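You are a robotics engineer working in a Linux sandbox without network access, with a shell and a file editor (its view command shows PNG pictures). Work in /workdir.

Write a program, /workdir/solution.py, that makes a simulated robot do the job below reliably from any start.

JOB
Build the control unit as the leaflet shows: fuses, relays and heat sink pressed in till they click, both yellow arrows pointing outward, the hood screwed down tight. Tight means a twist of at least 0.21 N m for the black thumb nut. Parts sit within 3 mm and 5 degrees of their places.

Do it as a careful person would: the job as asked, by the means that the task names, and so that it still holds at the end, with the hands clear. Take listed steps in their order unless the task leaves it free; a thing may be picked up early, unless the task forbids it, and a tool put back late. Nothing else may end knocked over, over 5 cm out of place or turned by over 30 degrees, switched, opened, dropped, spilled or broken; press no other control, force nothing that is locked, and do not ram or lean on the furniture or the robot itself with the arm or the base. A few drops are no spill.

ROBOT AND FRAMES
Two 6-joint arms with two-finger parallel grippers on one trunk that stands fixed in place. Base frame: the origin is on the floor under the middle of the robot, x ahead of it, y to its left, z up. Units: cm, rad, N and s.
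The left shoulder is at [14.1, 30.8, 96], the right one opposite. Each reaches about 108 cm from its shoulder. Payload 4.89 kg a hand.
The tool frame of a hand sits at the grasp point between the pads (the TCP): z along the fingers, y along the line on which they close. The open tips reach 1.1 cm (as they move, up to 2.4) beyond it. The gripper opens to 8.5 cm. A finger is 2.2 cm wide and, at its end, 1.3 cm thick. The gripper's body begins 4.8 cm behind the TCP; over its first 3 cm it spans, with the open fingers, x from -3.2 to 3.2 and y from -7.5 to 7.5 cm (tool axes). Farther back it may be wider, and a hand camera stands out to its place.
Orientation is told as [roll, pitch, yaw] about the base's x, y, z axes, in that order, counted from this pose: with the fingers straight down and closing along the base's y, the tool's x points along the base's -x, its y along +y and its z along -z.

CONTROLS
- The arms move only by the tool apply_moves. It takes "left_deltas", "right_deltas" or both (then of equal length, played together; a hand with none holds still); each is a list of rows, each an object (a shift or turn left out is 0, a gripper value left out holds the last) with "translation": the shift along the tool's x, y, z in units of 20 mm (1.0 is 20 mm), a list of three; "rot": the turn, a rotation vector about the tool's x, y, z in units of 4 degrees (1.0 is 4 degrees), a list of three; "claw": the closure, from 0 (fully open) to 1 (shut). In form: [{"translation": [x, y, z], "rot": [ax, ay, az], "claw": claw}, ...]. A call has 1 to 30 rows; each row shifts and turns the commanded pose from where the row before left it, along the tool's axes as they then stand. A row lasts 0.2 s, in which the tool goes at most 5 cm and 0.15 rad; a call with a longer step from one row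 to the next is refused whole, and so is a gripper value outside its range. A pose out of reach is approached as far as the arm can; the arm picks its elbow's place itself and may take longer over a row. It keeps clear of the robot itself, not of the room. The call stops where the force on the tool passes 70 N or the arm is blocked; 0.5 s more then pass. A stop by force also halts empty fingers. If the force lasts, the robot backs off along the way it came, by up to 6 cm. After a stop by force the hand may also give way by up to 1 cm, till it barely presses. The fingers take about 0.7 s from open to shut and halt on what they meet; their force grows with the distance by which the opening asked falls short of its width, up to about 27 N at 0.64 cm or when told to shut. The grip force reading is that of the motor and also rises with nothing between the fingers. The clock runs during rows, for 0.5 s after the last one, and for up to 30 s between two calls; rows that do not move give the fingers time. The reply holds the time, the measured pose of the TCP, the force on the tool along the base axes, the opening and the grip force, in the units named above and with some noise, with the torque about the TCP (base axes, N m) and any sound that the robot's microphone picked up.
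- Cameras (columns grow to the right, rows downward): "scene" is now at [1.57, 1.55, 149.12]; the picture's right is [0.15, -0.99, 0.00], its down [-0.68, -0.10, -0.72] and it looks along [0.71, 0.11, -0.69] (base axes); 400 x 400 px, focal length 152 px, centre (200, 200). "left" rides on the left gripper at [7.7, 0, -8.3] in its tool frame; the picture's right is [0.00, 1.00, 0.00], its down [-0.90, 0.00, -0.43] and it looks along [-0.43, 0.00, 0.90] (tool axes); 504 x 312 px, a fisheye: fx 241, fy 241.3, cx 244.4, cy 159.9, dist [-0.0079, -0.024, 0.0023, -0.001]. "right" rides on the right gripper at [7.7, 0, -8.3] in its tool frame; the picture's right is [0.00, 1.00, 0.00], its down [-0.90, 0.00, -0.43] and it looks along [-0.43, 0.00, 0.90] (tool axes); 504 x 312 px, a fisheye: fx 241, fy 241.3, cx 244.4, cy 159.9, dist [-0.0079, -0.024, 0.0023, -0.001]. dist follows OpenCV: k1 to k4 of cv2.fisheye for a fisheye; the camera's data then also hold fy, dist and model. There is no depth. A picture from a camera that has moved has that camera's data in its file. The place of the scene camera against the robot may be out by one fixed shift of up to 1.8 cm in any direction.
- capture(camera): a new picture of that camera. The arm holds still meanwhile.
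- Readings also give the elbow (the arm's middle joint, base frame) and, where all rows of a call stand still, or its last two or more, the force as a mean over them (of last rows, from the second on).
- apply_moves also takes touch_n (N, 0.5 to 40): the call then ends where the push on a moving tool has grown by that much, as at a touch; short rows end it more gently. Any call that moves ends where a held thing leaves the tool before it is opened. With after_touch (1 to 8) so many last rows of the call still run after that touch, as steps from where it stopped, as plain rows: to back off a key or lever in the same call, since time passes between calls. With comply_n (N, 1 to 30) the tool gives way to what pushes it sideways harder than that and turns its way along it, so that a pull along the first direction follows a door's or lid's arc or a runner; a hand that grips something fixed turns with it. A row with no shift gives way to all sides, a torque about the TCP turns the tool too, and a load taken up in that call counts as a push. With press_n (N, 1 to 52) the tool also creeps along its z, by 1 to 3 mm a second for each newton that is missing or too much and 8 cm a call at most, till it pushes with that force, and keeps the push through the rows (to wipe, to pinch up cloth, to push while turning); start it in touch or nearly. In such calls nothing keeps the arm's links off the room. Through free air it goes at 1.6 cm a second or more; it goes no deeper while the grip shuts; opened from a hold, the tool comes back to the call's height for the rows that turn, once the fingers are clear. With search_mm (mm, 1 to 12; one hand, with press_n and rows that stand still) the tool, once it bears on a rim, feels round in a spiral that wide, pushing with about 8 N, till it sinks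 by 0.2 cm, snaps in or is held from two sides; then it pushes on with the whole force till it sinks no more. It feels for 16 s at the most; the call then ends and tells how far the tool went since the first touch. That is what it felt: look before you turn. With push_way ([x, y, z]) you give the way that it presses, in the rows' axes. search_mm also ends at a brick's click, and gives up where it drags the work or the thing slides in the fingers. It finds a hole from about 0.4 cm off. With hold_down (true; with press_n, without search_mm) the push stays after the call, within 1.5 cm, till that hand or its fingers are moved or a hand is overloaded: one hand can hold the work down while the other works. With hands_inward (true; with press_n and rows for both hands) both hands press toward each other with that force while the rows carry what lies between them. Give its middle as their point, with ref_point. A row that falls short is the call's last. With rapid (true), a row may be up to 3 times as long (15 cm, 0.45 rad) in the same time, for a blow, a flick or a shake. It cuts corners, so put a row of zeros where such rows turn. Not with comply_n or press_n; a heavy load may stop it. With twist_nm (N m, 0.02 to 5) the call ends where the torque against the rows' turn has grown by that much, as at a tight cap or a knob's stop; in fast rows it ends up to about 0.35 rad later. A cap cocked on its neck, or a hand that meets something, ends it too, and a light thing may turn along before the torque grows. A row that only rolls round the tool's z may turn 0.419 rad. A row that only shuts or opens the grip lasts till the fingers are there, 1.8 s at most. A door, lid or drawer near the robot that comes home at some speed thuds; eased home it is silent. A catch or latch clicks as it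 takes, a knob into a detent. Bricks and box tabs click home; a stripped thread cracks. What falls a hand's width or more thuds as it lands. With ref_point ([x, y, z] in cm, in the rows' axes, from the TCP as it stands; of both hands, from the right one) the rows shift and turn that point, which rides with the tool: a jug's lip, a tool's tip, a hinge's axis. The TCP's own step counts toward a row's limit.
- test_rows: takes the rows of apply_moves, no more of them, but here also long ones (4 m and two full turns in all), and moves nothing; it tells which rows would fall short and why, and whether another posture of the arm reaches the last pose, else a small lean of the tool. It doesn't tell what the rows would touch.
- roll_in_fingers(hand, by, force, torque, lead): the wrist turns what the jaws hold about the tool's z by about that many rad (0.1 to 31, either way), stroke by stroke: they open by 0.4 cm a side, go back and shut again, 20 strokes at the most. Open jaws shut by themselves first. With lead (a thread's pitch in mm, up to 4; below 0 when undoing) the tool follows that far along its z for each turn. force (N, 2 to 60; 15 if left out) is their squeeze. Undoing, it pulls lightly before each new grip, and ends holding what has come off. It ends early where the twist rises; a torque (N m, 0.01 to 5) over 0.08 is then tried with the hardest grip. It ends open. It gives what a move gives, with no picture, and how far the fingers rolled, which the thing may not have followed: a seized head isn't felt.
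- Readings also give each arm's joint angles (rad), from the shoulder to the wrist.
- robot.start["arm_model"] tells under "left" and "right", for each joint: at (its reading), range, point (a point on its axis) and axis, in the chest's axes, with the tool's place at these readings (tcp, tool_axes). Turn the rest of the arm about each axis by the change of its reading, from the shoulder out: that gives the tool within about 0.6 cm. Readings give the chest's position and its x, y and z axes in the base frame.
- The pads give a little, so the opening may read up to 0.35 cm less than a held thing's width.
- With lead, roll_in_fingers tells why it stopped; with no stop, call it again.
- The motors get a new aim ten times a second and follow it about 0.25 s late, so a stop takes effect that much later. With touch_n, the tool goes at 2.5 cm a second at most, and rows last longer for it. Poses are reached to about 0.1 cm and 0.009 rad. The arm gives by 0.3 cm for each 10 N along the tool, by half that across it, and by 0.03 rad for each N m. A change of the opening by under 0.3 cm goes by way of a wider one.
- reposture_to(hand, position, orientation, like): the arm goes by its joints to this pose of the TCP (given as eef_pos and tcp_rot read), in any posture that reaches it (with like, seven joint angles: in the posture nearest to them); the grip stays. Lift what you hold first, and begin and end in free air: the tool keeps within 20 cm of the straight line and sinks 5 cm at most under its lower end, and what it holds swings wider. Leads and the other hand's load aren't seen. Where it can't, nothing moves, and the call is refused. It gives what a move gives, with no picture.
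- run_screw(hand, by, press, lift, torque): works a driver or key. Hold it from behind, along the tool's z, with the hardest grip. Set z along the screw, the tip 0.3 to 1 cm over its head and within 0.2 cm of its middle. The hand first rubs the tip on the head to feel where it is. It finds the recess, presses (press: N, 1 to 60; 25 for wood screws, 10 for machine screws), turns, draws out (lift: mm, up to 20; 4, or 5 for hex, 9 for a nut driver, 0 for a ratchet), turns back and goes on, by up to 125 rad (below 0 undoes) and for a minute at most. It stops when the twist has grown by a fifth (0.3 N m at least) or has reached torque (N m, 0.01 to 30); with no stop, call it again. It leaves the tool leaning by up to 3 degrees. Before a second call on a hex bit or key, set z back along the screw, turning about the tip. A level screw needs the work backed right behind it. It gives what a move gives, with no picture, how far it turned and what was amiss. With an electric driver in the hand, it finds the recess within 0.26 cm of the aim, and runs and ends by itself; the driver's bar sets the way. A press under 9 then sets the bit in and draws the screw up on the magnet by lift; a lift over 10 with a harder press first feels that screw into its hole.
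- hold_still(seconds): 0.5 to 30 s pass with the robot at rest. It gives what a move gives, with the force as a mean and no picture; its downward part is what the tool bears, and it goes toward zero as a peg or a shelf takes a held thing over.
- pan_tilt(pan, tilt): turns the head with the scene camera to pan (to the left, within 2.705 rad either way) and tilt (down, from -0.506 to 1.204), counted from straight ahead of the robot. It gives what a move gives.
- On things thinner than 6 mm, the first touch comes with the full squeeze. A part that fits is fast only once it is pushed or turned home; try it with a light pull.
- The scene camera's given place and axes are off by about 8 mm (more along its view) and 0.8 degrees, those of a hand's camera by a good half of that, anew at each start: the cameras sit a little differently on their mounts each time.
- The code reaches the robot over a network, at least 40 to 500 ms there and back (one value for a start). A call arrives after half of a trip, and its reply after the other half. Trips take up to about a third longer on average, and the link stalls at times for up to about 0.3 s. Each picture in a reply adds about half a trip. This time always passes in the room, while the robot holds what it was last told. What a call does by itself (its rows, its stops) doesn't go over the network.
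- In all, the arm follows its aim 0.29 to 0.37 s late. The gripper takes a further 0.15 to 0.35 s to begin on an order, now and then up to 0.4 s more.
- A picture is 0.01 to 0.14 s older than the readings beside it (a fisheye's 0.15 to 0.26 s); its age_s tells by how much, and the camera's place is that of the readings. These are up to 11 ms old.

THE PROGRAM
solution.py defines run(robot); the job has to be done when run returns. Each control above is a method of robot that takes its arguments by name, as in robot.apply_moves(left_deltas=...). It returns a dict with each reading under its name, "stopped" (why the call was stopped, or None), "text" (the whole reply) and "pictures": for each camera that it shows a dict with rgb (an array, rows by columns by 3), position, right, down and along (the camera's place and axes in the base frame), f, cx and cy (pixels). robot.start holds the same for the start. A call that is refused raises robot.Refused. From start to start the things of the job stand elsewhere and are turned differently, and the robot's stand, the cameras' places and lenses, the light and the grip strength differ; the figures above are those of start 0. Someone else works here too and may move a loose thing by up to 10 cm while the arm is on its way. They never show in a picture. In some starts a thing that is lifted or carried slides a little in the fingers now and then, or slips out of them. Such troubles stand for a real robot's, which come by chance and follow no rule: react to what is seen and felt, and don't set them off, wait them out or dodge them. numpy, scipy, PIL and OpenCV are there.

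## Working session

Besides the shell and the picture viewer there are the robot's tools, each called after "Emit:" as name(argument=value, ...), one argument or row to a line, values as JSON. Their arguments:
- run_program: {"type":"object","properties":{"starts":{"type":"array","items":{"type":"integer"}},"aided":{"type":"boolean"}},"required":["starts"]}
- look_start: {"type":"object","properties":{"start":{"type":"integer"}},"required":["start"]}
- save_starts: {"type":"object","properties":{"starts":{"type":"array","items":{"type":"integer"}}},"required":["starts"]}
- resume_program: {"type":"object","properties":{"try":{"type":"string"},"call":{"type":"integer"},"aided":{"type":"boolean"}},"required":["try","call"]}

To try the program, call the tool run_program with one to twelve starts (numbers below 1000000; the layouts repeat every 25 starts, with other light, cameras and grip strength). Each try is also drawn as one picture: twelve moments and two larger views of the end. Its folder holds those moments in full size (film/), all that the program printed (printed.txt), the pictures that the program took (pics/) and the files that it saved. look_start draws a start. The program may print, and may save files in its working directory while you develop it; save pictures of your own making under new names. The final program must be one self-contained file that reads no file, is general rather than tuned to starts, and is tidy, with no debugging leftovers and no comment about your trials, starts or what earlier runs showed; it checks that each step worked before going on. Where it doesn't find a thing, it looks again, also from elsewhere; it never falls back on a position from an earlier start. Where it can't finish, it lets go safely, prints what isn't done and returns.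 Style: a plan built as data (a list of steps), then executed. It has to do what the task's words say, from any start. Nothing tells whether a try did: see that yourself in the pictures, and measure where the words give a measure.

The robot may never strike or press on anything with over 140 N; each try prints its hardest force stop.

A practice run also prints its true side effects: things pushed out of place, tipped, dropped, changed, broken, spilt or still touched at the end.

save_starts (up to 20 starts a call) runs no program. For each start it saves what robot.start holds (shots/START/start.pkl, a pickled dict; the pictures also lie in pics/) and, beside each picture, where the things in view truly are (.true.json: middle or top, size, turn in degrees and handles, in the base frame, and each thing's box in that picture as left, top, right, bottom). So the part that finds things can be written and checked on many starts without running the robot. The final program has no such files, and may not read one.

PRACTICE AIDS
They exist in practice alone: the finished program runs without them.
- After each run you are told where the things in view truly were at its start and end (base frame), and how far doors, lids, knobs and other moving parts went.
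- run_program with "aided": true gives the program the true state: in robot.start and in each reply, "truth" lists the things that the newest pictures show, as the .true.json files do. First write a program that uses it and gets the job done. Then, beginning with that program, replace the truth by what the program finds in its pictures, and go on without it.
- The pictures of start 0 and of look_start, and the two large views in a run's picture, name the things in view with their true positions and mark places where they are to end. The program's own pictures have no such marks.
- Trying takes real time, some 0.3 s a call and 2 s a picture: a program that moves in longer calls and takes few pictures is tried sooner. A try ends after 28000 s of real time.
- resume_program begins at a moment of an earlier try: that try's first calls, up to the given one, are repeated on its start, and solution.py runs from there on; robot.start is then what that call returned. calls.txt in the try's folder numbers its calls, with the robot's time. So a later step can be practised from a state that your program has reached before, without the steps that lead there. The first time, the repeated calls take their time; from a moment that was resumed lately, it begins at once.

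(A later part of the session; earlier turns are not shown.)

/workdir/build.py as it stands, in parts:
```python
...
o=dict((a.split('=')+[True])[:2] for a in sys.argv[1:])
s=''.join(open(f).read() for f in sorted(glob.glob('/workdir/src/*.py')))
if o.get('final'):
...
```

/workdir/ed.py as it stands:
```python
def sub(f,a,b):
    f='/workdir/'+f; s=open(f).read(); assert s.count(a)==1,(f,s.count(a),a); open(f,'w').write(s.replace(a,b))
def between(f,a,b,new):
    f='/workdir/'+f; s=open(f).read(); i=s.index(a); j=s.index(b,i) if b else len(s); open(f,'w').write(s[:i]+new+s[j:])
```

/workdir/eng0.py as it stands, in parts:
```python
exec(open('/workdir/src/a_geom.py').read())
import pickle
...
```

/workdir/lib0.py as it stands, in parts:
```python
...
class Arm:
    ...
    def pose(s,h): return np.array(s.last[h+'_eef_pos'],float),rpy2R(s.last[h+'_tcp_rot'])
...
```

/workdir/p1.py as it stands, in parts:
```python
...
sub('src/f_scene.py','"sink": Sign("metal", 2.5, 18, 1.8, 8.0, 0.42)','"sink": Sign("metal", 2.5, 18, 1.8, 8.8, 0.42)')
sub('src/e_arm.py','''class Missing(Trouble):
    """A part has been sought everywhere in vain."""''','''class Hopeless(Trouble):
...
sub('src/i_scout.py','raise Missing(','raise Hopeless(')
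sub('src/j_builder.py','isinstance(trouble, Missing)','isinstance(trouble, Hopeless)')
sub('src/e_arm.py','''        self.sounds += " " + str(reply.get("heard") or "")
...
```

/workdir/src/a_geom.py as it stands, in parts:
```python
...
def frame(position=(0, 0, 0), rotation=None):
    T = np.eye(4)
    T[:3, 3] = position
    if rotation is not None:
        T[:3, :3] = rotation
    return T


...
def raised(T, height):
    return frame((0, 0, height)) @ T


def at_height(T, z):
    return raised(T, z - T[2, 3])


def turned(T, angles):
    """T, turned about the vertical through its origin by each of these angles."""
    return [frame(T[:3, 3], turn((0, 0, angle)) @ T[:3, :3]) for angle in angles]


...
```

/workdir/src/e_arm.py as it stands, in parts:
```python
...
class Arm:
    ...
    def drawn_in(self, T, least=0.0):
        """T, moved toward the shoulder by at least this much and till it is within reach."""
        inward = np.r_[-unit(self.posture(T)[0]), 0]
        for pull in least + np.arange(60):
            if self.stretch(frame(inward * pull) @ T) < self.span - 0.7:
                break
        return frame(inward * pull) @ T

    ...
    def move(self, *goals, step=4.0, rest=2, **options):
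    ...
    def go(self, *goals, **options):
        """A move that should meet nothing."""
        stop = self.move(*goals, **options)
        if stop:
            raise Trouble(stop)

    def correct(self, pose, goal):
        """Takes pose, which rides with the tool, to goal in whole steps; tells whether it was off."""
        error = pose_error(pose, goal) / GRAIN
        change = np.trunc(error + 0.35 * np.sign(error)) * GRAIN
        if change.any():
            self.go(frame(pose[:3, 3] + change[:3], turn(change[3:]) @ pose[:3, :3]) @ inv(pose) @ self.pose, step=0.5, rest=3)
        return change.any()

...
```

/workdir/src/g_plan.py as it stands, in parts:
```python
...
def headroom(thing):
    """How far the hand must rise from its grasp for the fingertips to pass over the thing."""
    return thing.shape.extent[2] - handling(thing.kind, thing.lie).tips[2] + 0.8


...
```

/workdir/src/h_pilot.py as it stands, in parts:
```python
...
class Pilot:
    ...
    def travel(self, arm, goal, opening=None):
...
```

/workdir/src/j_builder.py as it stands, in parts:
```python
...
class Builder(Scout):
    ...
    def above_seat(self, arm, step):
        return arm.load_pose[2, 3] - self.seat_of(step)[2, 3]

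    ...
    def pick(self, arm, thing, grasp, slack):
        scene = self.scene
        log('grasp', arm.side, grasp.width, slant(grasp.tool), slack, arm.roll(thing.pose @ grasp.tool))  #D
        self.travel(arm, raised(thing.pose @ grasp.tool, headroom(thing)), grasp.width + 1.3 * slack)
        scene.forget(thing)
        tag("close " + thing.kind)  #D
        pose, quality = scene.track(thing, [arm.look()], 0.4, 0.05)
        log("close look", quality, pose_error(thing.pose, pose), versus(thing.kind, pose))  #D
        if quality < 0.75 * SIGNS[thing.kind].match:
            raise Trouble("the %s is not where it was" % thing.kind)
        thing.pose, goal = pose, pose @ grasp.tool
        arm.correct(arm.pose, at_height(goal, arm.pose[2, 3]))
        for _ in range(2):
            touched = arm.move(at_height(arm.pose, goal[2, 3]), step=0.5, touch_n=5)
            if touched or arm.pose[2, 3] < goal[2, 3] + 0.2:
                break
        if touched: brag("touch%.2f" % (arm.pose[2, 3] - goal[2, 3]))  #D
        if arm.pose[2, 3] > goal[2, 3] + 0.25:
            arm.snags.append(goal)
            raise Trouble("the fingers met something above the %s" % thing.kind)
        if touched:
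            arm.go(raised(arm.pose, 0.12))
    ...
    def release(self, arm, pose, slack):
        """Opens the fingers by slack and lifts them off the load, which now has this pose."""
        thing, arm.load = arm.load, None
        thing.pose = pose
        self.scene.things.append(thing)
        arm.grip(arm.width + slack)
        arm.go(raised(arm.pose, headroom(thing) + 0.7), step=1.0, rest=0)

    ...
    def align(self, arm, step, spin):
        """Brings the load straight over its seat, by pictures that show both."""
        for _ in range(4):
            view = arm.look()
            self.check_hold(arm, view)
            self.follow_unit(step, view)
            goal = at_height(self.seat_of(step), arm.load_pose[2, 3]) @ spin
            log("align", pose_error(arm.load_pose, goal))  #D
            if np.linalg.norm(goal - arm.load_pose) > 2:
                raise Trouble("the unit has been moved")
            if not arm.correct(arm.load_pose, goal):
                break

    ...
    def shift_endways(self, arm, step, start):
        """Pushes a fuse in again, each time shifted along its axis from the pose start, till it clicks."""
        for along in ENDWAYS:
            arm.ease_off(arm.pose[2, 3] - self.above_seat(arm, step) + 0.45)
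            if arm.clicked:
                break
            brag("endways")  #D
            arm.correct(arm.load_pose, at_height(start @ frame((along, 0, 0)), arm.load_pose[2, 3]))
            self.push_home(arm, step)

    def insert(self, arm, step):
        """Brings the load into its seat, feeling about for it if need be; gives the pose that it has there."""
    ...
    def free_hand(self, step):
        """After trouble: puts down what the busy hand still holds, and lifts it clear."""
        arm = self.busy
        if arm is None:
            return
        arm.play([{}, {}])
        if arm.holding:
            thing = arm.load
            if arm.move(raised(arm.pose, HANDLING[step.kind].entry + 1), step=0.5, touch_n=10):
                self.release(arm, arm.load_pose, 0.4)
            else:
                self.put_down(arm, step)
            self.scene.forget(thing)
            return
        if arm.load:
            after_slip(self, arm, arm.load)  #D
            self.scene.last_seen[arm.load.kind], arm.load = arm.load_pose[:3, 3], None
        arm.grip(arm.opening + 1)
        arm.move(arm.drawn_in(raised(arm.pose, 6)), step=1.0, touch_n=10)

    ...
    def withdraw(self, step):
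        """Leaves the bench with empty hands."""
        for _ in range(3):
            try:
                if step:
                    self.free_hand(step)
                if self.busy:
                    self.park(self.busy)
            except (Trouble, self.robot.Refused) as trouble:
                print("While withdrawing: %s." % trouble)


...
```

```bash
cd /workdir && python - <<'EOF'
import sys; sys.path.insert(0,'/workdir')
from ed import *
sub('src/a_geom.py','''def turned(T, angles):''','''def backed_off(T, height):
    """The tool pose T, raised by this height along the steepest way that lies between the pads."""
    way = (0, 0, 1) - T[2, 1] * T[:3, 1]
    return frame(way * height / way[2]) @ T


def turned(T, angles):''')
sub('src/j_builder.py','''self.travel(arm, raised(thing.pose @ grasp.tool, headroom(thing)), grasp.width + 1.3 * slack)''','''self.travel(arm, backed_off(thing.pose @ grasp.tool, headroom(thing)), grasp.width + 1.3 * slack)''')
sub('src/j_builder.py','''        arm.correct(arm.pose, at_height(goal, arm.pose[2, 3]))
        for _ in range(2):
            touched = arm.move(at_height(arm.pose, goal[2, 3]), step=0.5, touch_n=5)''','''        arm.correct(arm.pose, backed_off(goal, arm.pose[2, 3] - goal[2, 3]))
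        for _ in range(2):
            touched = arm.move(backed_off(arm.pose, goal[2, 3] - arm.pose[2, 3]), step=0.5, touch_n=5)''')
sub('src/j_builder.py','''arm.go(raised(arm.pose, headroom(thing) + 0.7), step=1.0, rest=0)''','''arm.go(backed_off(arm.pose, headroom(thing) + 0.7), step=1.0, rest=0)''')
sub('src/j_builder.py','''arm.move(arm.drawn_in(raised(arm.pose, 6)), step=1.0, touch_n=10)''','''arm.move(arm.drawn_in(backed_off(arm.pose, 6)), step=1.0, touch_n=10)''')
sub('src/j_builder.py','''self.above_seat(arm, step) + 0.45)
            if arm.clicked''','''self.above_seat(arm, step) + 0.65)
            if arm.clicked''')
sub('src/e_arm.py','''        for _ in range(3):
            if self.pose[2, 3] < height - 0.12''','''        for _ in range(4):
            if self.pose[2, 3] < height - 0.12''')
EOF
python build.py wall=3000; cat src/../dev.py | head -150; cat exp.txt; grep -n "endways" -r runs/*/printed.txt 2>/dev/null | head; ls
```

```text
2136 lines


# ================= development logging (not part of the final program)
import pickle as _pk, time as _time, traceback as _tb, base64 as _b64, zlib as _zl
np.set_printoptions(precision=3, suppress=True, linewidth=220)
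LOG = []; SEEN = {}; STATES = {}
FILL = False
STOP_AT = 99
WALL = 1900; T0 = _time.time(); EXPS = {}
ALLSPOTS = False
NAMES = {'board':'control board','spacer':'white spacer','fan':'cooling fan','inlet':'mains inlet','hood':'clear hood','fuse':'cartridge fuse','relay':'plug-in relay','sink':'heat sink','nut':'black thumb nut','rest':'fuse rest','chassis':'steel chassis','leaflet':'leaflet'}
KIND = {v: k for k, v in NAMES.items()}
def truthing(t):
    k = KIND.get(t['name'])
    if not k: return None
    T = flat(*t['centre'][:2], t['centre'][2] if k == 'fuse' else t['foot_top_z'][0], np.radians(t['yaw']) + (np.pi if k == 'fan' else 0))
    if k == 'leaflet': T = T @ flat(0, -9.65, 0)
    u = Thing(k, T); u.tilt = t.get('tilt', 0); return u
def _fmt(a):
    if isinstance(a, (float, np.floating)): return '%.3f' % a
    return str(a)
def log(*a):
    t = ' '.join(map(_fmt, a)).replace("the force on the tool changed by as much as was asked; the commanded pose now lies on the row's line, as far along as the tool got", 'TOUCH')
    for side in ('left', 'right'): t = t.replace(side + '_wrist_torque', 'tq').replace(side + '_gripper_width', 'w').replace(side + '_finger_force', 'ff').replace(side + '_mean force', 'mf').replace(' (%s hand)' % side, '')
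    LINES.append('[%d %.0fs %s] %s' % (SPY.n, SPY.last.get('clock', 0), SPY.tag, t))
LINES = []; BRAG = []; ONLY = None
def brag(t): BRAG.append(t)
def keep(**k): LOG[-1].setdefault('kept', {}).update(k)
def after_slip(builder, arm, lost):
    log('slipped', arm.load_pose[:3, 3]); FELL.append((lost.kind, arm.load_pose[:3, 3], builder))
FELL = []
def fell_report():
    kind, place, builder = FELL[-1]
    c = [t for t in SPY.truth or [] if KIND.get(t['name']) == kind and np.linalg.norm(t['centre'][:2] - place[:2]) < 14 and not any(k.kind == kind and np.linalg.norm(k.place[:2] - t['centre'][:2]) < 1 for k in builder.scene.things)]
    if c:
        t = min(c, key=lambda t: np.linalg.norm(t['centre'] - place)); FELL.pop()
        local = put(inv(builder.scene.all('chassis')[0].pose), t['centre'])
        log('fell', t, place, local); brag('fell %s tilt %s' % (local.round(1), t.get('tilt')))
def fell(kind, place):
    c = [t for t in SPY.truth or [] if KIND.get(t['name']) == kind]
    if not c: return ''
    t = min(c, key=lambda t: np.linalg.norm(t['centre'] - place)); return 'TRUE %s yaw %s tilt %s' % (t['centre'], t['yaw'], t.get('tilt'))
DROPS = {}; DROPPED = collections.Counter(); RNG = None
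def induce(builder, arm, way, step):
    global RNG
    if RNG is None: RNG = np.random.default_rng(int(abs(builder.scene.level) * 1e6) % 2 ** 31)
    number = max(STATES, default=-1)
    if not arm.load or not SPY.tag.startswith('seat') or DROPPED[number] or RNG.random() > DROPS.get(arm.load.kind, 0): return
    DROPPED[number] += 1
    line = [T for leg in zip([arm.pose] + way, way) for T in arm.between(*leg, 1.2 * step)]
    if len(line) < 4: return
    k = int(RNG.integers(1 if RNG.random() < 0.25 and arm.load.kind not in LARGE else max(1, len(line) - 7), len(line) + 1)); arm.go(*line[:k], step=1.3 * step, rest=0)
    T = arm.pose; kind = arm.load.kind
    if kind not in ('hood', 'board'):
        for _ in range(5):
            U = frame(arm.load_pose[:3, 3] + (0, 0, 0.5), turn(np.r_[RNG.normal(0, 0.2, 2), 0])) @ frame(-arm.load_pose[:3, 3]) @ T
            if builder.gap(arm, U) > 0.8 and arm.spare_reach(U) > 0.5: arm.go(U, rest=2); break
    SPY._r.apply_moves(**{arm.side + '_deltas': [{'claw': float(np.clip(1 - (arm.width + 2) / 8.5, 0, 1))}, {}, {}]})
    arm.go(*line[k:k + 1], step=1.3 * step); arm.grip(0)
    raise Trouble('DROP %s' % kind)
def tag(t): SPY.tag = t
def brief(reply):
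    plain = ('clock', 'eef_pos', 'tcp_rot', 'wrist_force', 'joint', 'elbow', 'chest', 'head pan', 'truth')
    other = 'right_' if SPY.side == 'left' else 'left_'
    return ' | '.join(l for l in reply['text'].split('\n') if not any(p in l.split(':')[0] for p in plain) and not l.startswith(other) and not l.startswith('stopped in row'))
def versus(kind, pose, tool=None):
    c = [u for u in map(truthing, SPY.truth or []) if u and u.kind == kind]
    if not c: return ''
    u = min(c, key=lambda u: np.linalg.norm(u.place - pose[:3, 3]))
    return 'truth-est %s yaw %.1f tilt %s' % (((u.place - pose[:3, 3]) @ (np.eye(3) if tool is None else tool[:3, :3])).round(2), np.degrees(wrap(heading(u.pose) - heading(pose), u.period or 1e-9)), u.tilt)
def audit(builder, what):
    scene = builder.scene
    T = [u for u in map(truthing, SEEN.values()) if u and u.kind != 'leaflet']
    if what != 'calibrated': SEEN.clear()
    out = []; used = set()
    for u in T:
        c = [t for t in scene.things if t.kind == u.kind and np.linalg.norm(t.place[:2] - u.place[:2]) < 2.5]
        if c:
            t = min(c, key=lambda t: np.linalg.norm(t.place - u.place)); used.add(t); d = np.linalg.norm(t.place[:2] - u.place[:2]); a = np.degrees(wrap(heading(u.pose) - heading(t.pose), u.period or 1e-9))
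            if what in ('survey', 'calibrated') or d > 0.6 or abs(a) > 6: out.append('%s %.1f/%.0f' % (u.kind, d, a))
        else:
            out.append('**MISSED %s %s' % (u.kind, u.place.round(1)))
            if what == 'survey': brag('missed-' + u.kind)
            if FILL and what == 'survey': scene.things.append(u)
    if T and what in ('survey', 'calibrated'): out += ['**EXTRA %s %s' % (t.kind, t.place.round(1)) for t in scene.things if t not in used and t.kind != 'leaflet']
    counts = collections.Counter(t.kind for t in scene.things)
    if out or not T: log(what, '; '.join(out), dict(counts) if what != 'hover' or not T else '')
class Done(BaseException): pass
def checkpoint(builder, number):
    if ONLY and PLAN[number].kind not in ONLY: return True
    STATES[number] = dict(call=SPY.n, level=builder.scene.level, bench=builder.scene.bench, size=builder.scene.size, lens=[a.lens for a in sorted(builder.arms, key=lambda a: a.side)], things=[(t.kind, t.pose, t.fitted) for t in builder.scene.things])
    LINES.append('======== step %d %s cpu %.0f' % (number, PLAN[number].kind, _time.process_time())); brag('|' + PLAN[number].kind[:3])
    SEEN.clear()
    if number >= STOP_AT: raise Done()
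class Spy:
    def __init__(s, robot):
        s._r = robot; s.start = robot.start; s.Refused = robot.Refused; s.last = robot.start; s.n = 0; s.pics = 0; s.tag = ''; s.calls = []; s.truth = None; s.side = 'left'
    def __getattr__(s, name):
        f = getattr(s._r, name)
        def call(**kw):
            if _time.time() - T0 > WALL: brag('WALL-LIMIT'); raise Done()
            r = f(**kw); s.n += 1
            if name == 'capture':
                s.pics += 1
                p = r['pictures'][kw['camera']]
                LOG.append(dict(n=s.n, tag=s.tag, hand=kw['camera'], pic={k: v for k, v in p.items() if k != 'rgb'}, truth=r.get('truth'),
                                last={k: v for k, v in s.last.items() if k not in ('pictures', 'arm_model', 'truth')}))
                s.truth = r.get('truth')
                if FELL: fell_report()
                for t in s.truth or []: SEEN[(t['name'], round(t['centre'][0]), round(t['centre'][1]))] = t
            else:
                s.last = r; s.side = kw.get('hand') or ('left' if 'left_deltas' in kw else 'right')
                s.calls.append(dict(n=s.n, tag=s.tag, name=name, kw={k: (len(v) if 'deltas' in k else v) for k, v in kw.items()}, r={k: v for k, v in r.items() if k not in ('pictures', 'truth')}))
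                extra = [k for k in r if 'sound' in k or 'heard' in k]
                if extra: log('SOUND', {k: r[k] for k in extra}); brag(str(r[extra[0]]))
            return r
        return call
def _key(s): return str([round(v, 1) for v in list(s['left_joint angles'][:2]) + list(s['right_joint angles'][:2]) + list(s['head pan, tilt'])] + [round(v) for v in list(s['left_eef_pos']) + list(s['right_eef_pos'])])
_run = run
def run(robot):
    global SPY, STOP_AT, ONLY, DROPS, T0
    T0 = _time.time()
    e = EXPS.get(_key(robot.start))
    if e: STOP_AT, ONLY, DROPS = e.get('stop', 99), e.get('only'), e.get('drops', {}); brag(str(e))
    SPY = Spy(robot); t0 = _time.time(); c0 = _time.process_time()
    try:
        _run(SPY)
    except Done:
        pass
    except Exception:
        LINES.append(_tb.format_exc()); brag('CRASH ' + _tb.format_exc()[-300:])
    finally:
        _pk.dump(dict(log=LOG, calls=SPY.calls, states=STATES, start={k: v for k, v in SPY.start.items() if k not in ('pictures', 'truth')}), open('log.pkl', 'wb'))
        open('dev.txt', 'w').write('\n'.join(LINES) + '\n'); print(' '.join(BRAG))
        print('real %.0f s, cpu %.0f s, calls %d, pictures %d, clock %s' % (_time.time() - t0, _time.process_time() - c0, SPY.n, SPY.pics, SPY.last.get('clock')))
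{
 103: dict(stop=7, drops=dict(spacer=1, fuse=1)), 104: dict(stop=7, drops=dict(spacer=1, fuse=1)), 100: dict(stop=7, drops=dict(spacer=1, fuse=1)),
 102: dict(stop=7, drops=dict(spacer=1, fuse=1)), 114: dict(stop=7, drops=dict(spacer=1, fuse=1)),
 105: dict(only=['inlet','fan','hood','nut'], drops=dict(hood=1, nut=1)), 106: dict(only=['inlet','fan','hood','nut'], drops=dict(nut=1, hood=1)),
 108: dict(stop=8, drops=dict(fuse=1, board=1)), 109: dict(stop=10, drops=dict(fuse=1, relay=1))}
runs/023_start133/printed.txt:2:|spa TROUBLE(spacer has slipped out) fell [ 0.6 -7.1  0.6] tilt 0 EXAM(0.55/0.0/0.00) down t2.04 p0.53 p0.04 |spa t0.35 p0.07 |spa t0.07 |spa t2.13 p2.06 p0.03 |boa t0.08 |fus t0.41 p0.29 p0.05 p0.03 endways t0.11 p0.05 p0.03 snap p-0.21 |fus t0.47 p0.26 snap p-0.09 |sin snap t0.08 |rel t0.70 p0.67 p0.63 probe t0.57 snap p0.07 |rel down snap t0.08 |inl SLID0.45 SLID0.50 t0.09 |fan t1.13 p0.05 |hoo t0.16 |nut t1.28 p0.68 r38.2 |nut t1.38 p1.28 p0.90 r38.6
runs/025_start144/printed.txt:2:|spa t2.10 p0.43 p0.07 |spa t0.04 |spa t0.56 p0.06 |spa t2.08 p0.08 |boa t0.08 |fus t0.36 p0.00 p-0.04 snap p-0.40 |fus t0.46 p0.29 p0.06 p0.02 endways t0.09 p0.06 p0.04 p0.01 endways t0.10 p0.02 p0.00 p-0.02 endways t0.10 p0.04 p0.01 p-0.01 endways t0.41 p-0.02 snap p-0.37 |sin snap t0.03 |rel t0.57 snap p0.09 |rel down t0.51 snap p0.07 |inl t1.02 p0.99 p0.98 probe t0.99 p0.99 p0.97 probe t1.00 p0.95 p0.94 probe t0.98 p0.96 p0.96 probe t0.07 |fan t0.06 |hoo t0.10 |nut t1.40 p1.39 p1.39 probe t1.25 p0.71 r38.0 |nut down t1.40 p0.69 r38.0
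ba0.py
bias.py
build.py
cl.py
dev.py
dl.py
dr.py
ds.py
ed.py
eng0.py
err.py
exp.txt
exp1.py
ins.py
lib0.py
lib1.py
m1.py
m2.py
m3.py
m4.py
m5.py
mont.py
old
p1.py
p2.py
p3.py
p4.py
p5.py
pics
pv.py
runs
shots
show.py
slides.py
solution.py
src
start0
t1.py
t10.py
t11.py
t12.py
t13.py
t14.py
t15.py
t16.py
t17.py
t18.py
t19.py
t2.py
t20.py
t21.py
t22.py
t23.py
t3.py
t4.py
t5.py
t6.py
t7.py
t8.py
t9.py
tab.py
tl.py
```

```bash
cd /workdir && python build.py wall=3000 && grep -n "^WALL" solution.py; cat build.py; (timeout 400 python t7.py 0 5 9 > /tmp/o1.txt 2>&1 & timeout 400 python t7.py 13 17 18 > /tmp/o2.txt 2>&1; wait); tail -n 12 /tmp/o1.txt /tmp/o2.txt
```

```text
2136 lines
2010:WALL = 3000; T0 = _time.time(); EXPS = {}
"""python build.py [final] [fill] [stop=N] [only=hood,nut] [extra=file]"""
import sys,glob,pickle,zlib,base64,re
o=dict((a.split('=')+[True])[:2] for a in sys.argv[1:])
s=''.join(open(f).read() for f in sorted(glob.glob('/workdir/src/*.py')))
if o.get('final'):
    s=''.join(l for l in s.splitlines(True) if not l.rstrip().endswith('#D'))
else:
    s=''.join(l for l in s.splitlines(True) if not l.rstrip().endswith('#F'))
    if o.get('extra'): s+='\n'+open(o['extra']).read()
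    d=open('/workdir/dev.py').read()
    if o.get('fill'): d=d.replace('FILL = False','FILL = True')
    if o.get('allspots'): d=d.replace('ALLSPOTS = False','ALLSPOTS = True')
    if o.get('stop'): d=d.replace('STOP_AT = 99','STOP_AT = '+o['stop'])
    if o.get('drops'): d=d.replace('DROPS = {}','DROPS = %r'%{k.split(':')[0]:float(k.split(':')[1]) for k in o['drops'].split(',')})
    if o.get('only'): d=d.replace('ONLY = None','ONLY = %r'%o['only'].split(','))
    if o.get('wall'): d=d.replace('WALL = 1900','WALL = '+o['wall'])
    if o.get('exp'):
        exec([l for l in d.split('\n') if l.startswith('def _key')][0]); E={}
        for n,e in eval(open(o['exp']).read()).items():
            fs=glob.glob('/workdir/runs/*_start%d/log.pkl'%n)
            st=pickle.load(open(fs[-1],'rb'))['start'] if fs else pickle.load(open('/workdir/shots/%d/start.pkl'%n,'rb'))
            assert _key(st) not in E,n
            E[_key(st)]=e; print(n,_key(st))
        d=d.replace('EXPS = {}','EXPS = %r'%E)
    s+=d
s=s.replace('  #F\n','\n')
compile(s,'solution.py','exec')
open('/workdir/solution.py','w').write(s); print(len(s.splitlines()),'lines')
==> /tmp/o1.txt <==
0 left 19s sp sp sp bo fu fu si re re in down-fan fa ho0.3 nu nu
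5 left 23s sp sp sp sp bo fu fu si re re down-inl in fa ho0.3 nu nu
9 right 17s sp sp sp bo fu fu si re re in down-fan fa ho0.6 nu down-nut nu

==> /tmp/o2.txt <==
13 left 19s sp sp bo fu fu si re re in fa ho0.3 nu nu
17 left 18s sp sp sp bo fu si re re in fa ho0.0 nu nu
18 right 17s sp sp sp bo fu fu si re re down-inl in down-fan fa ho0.8 nu nu
```

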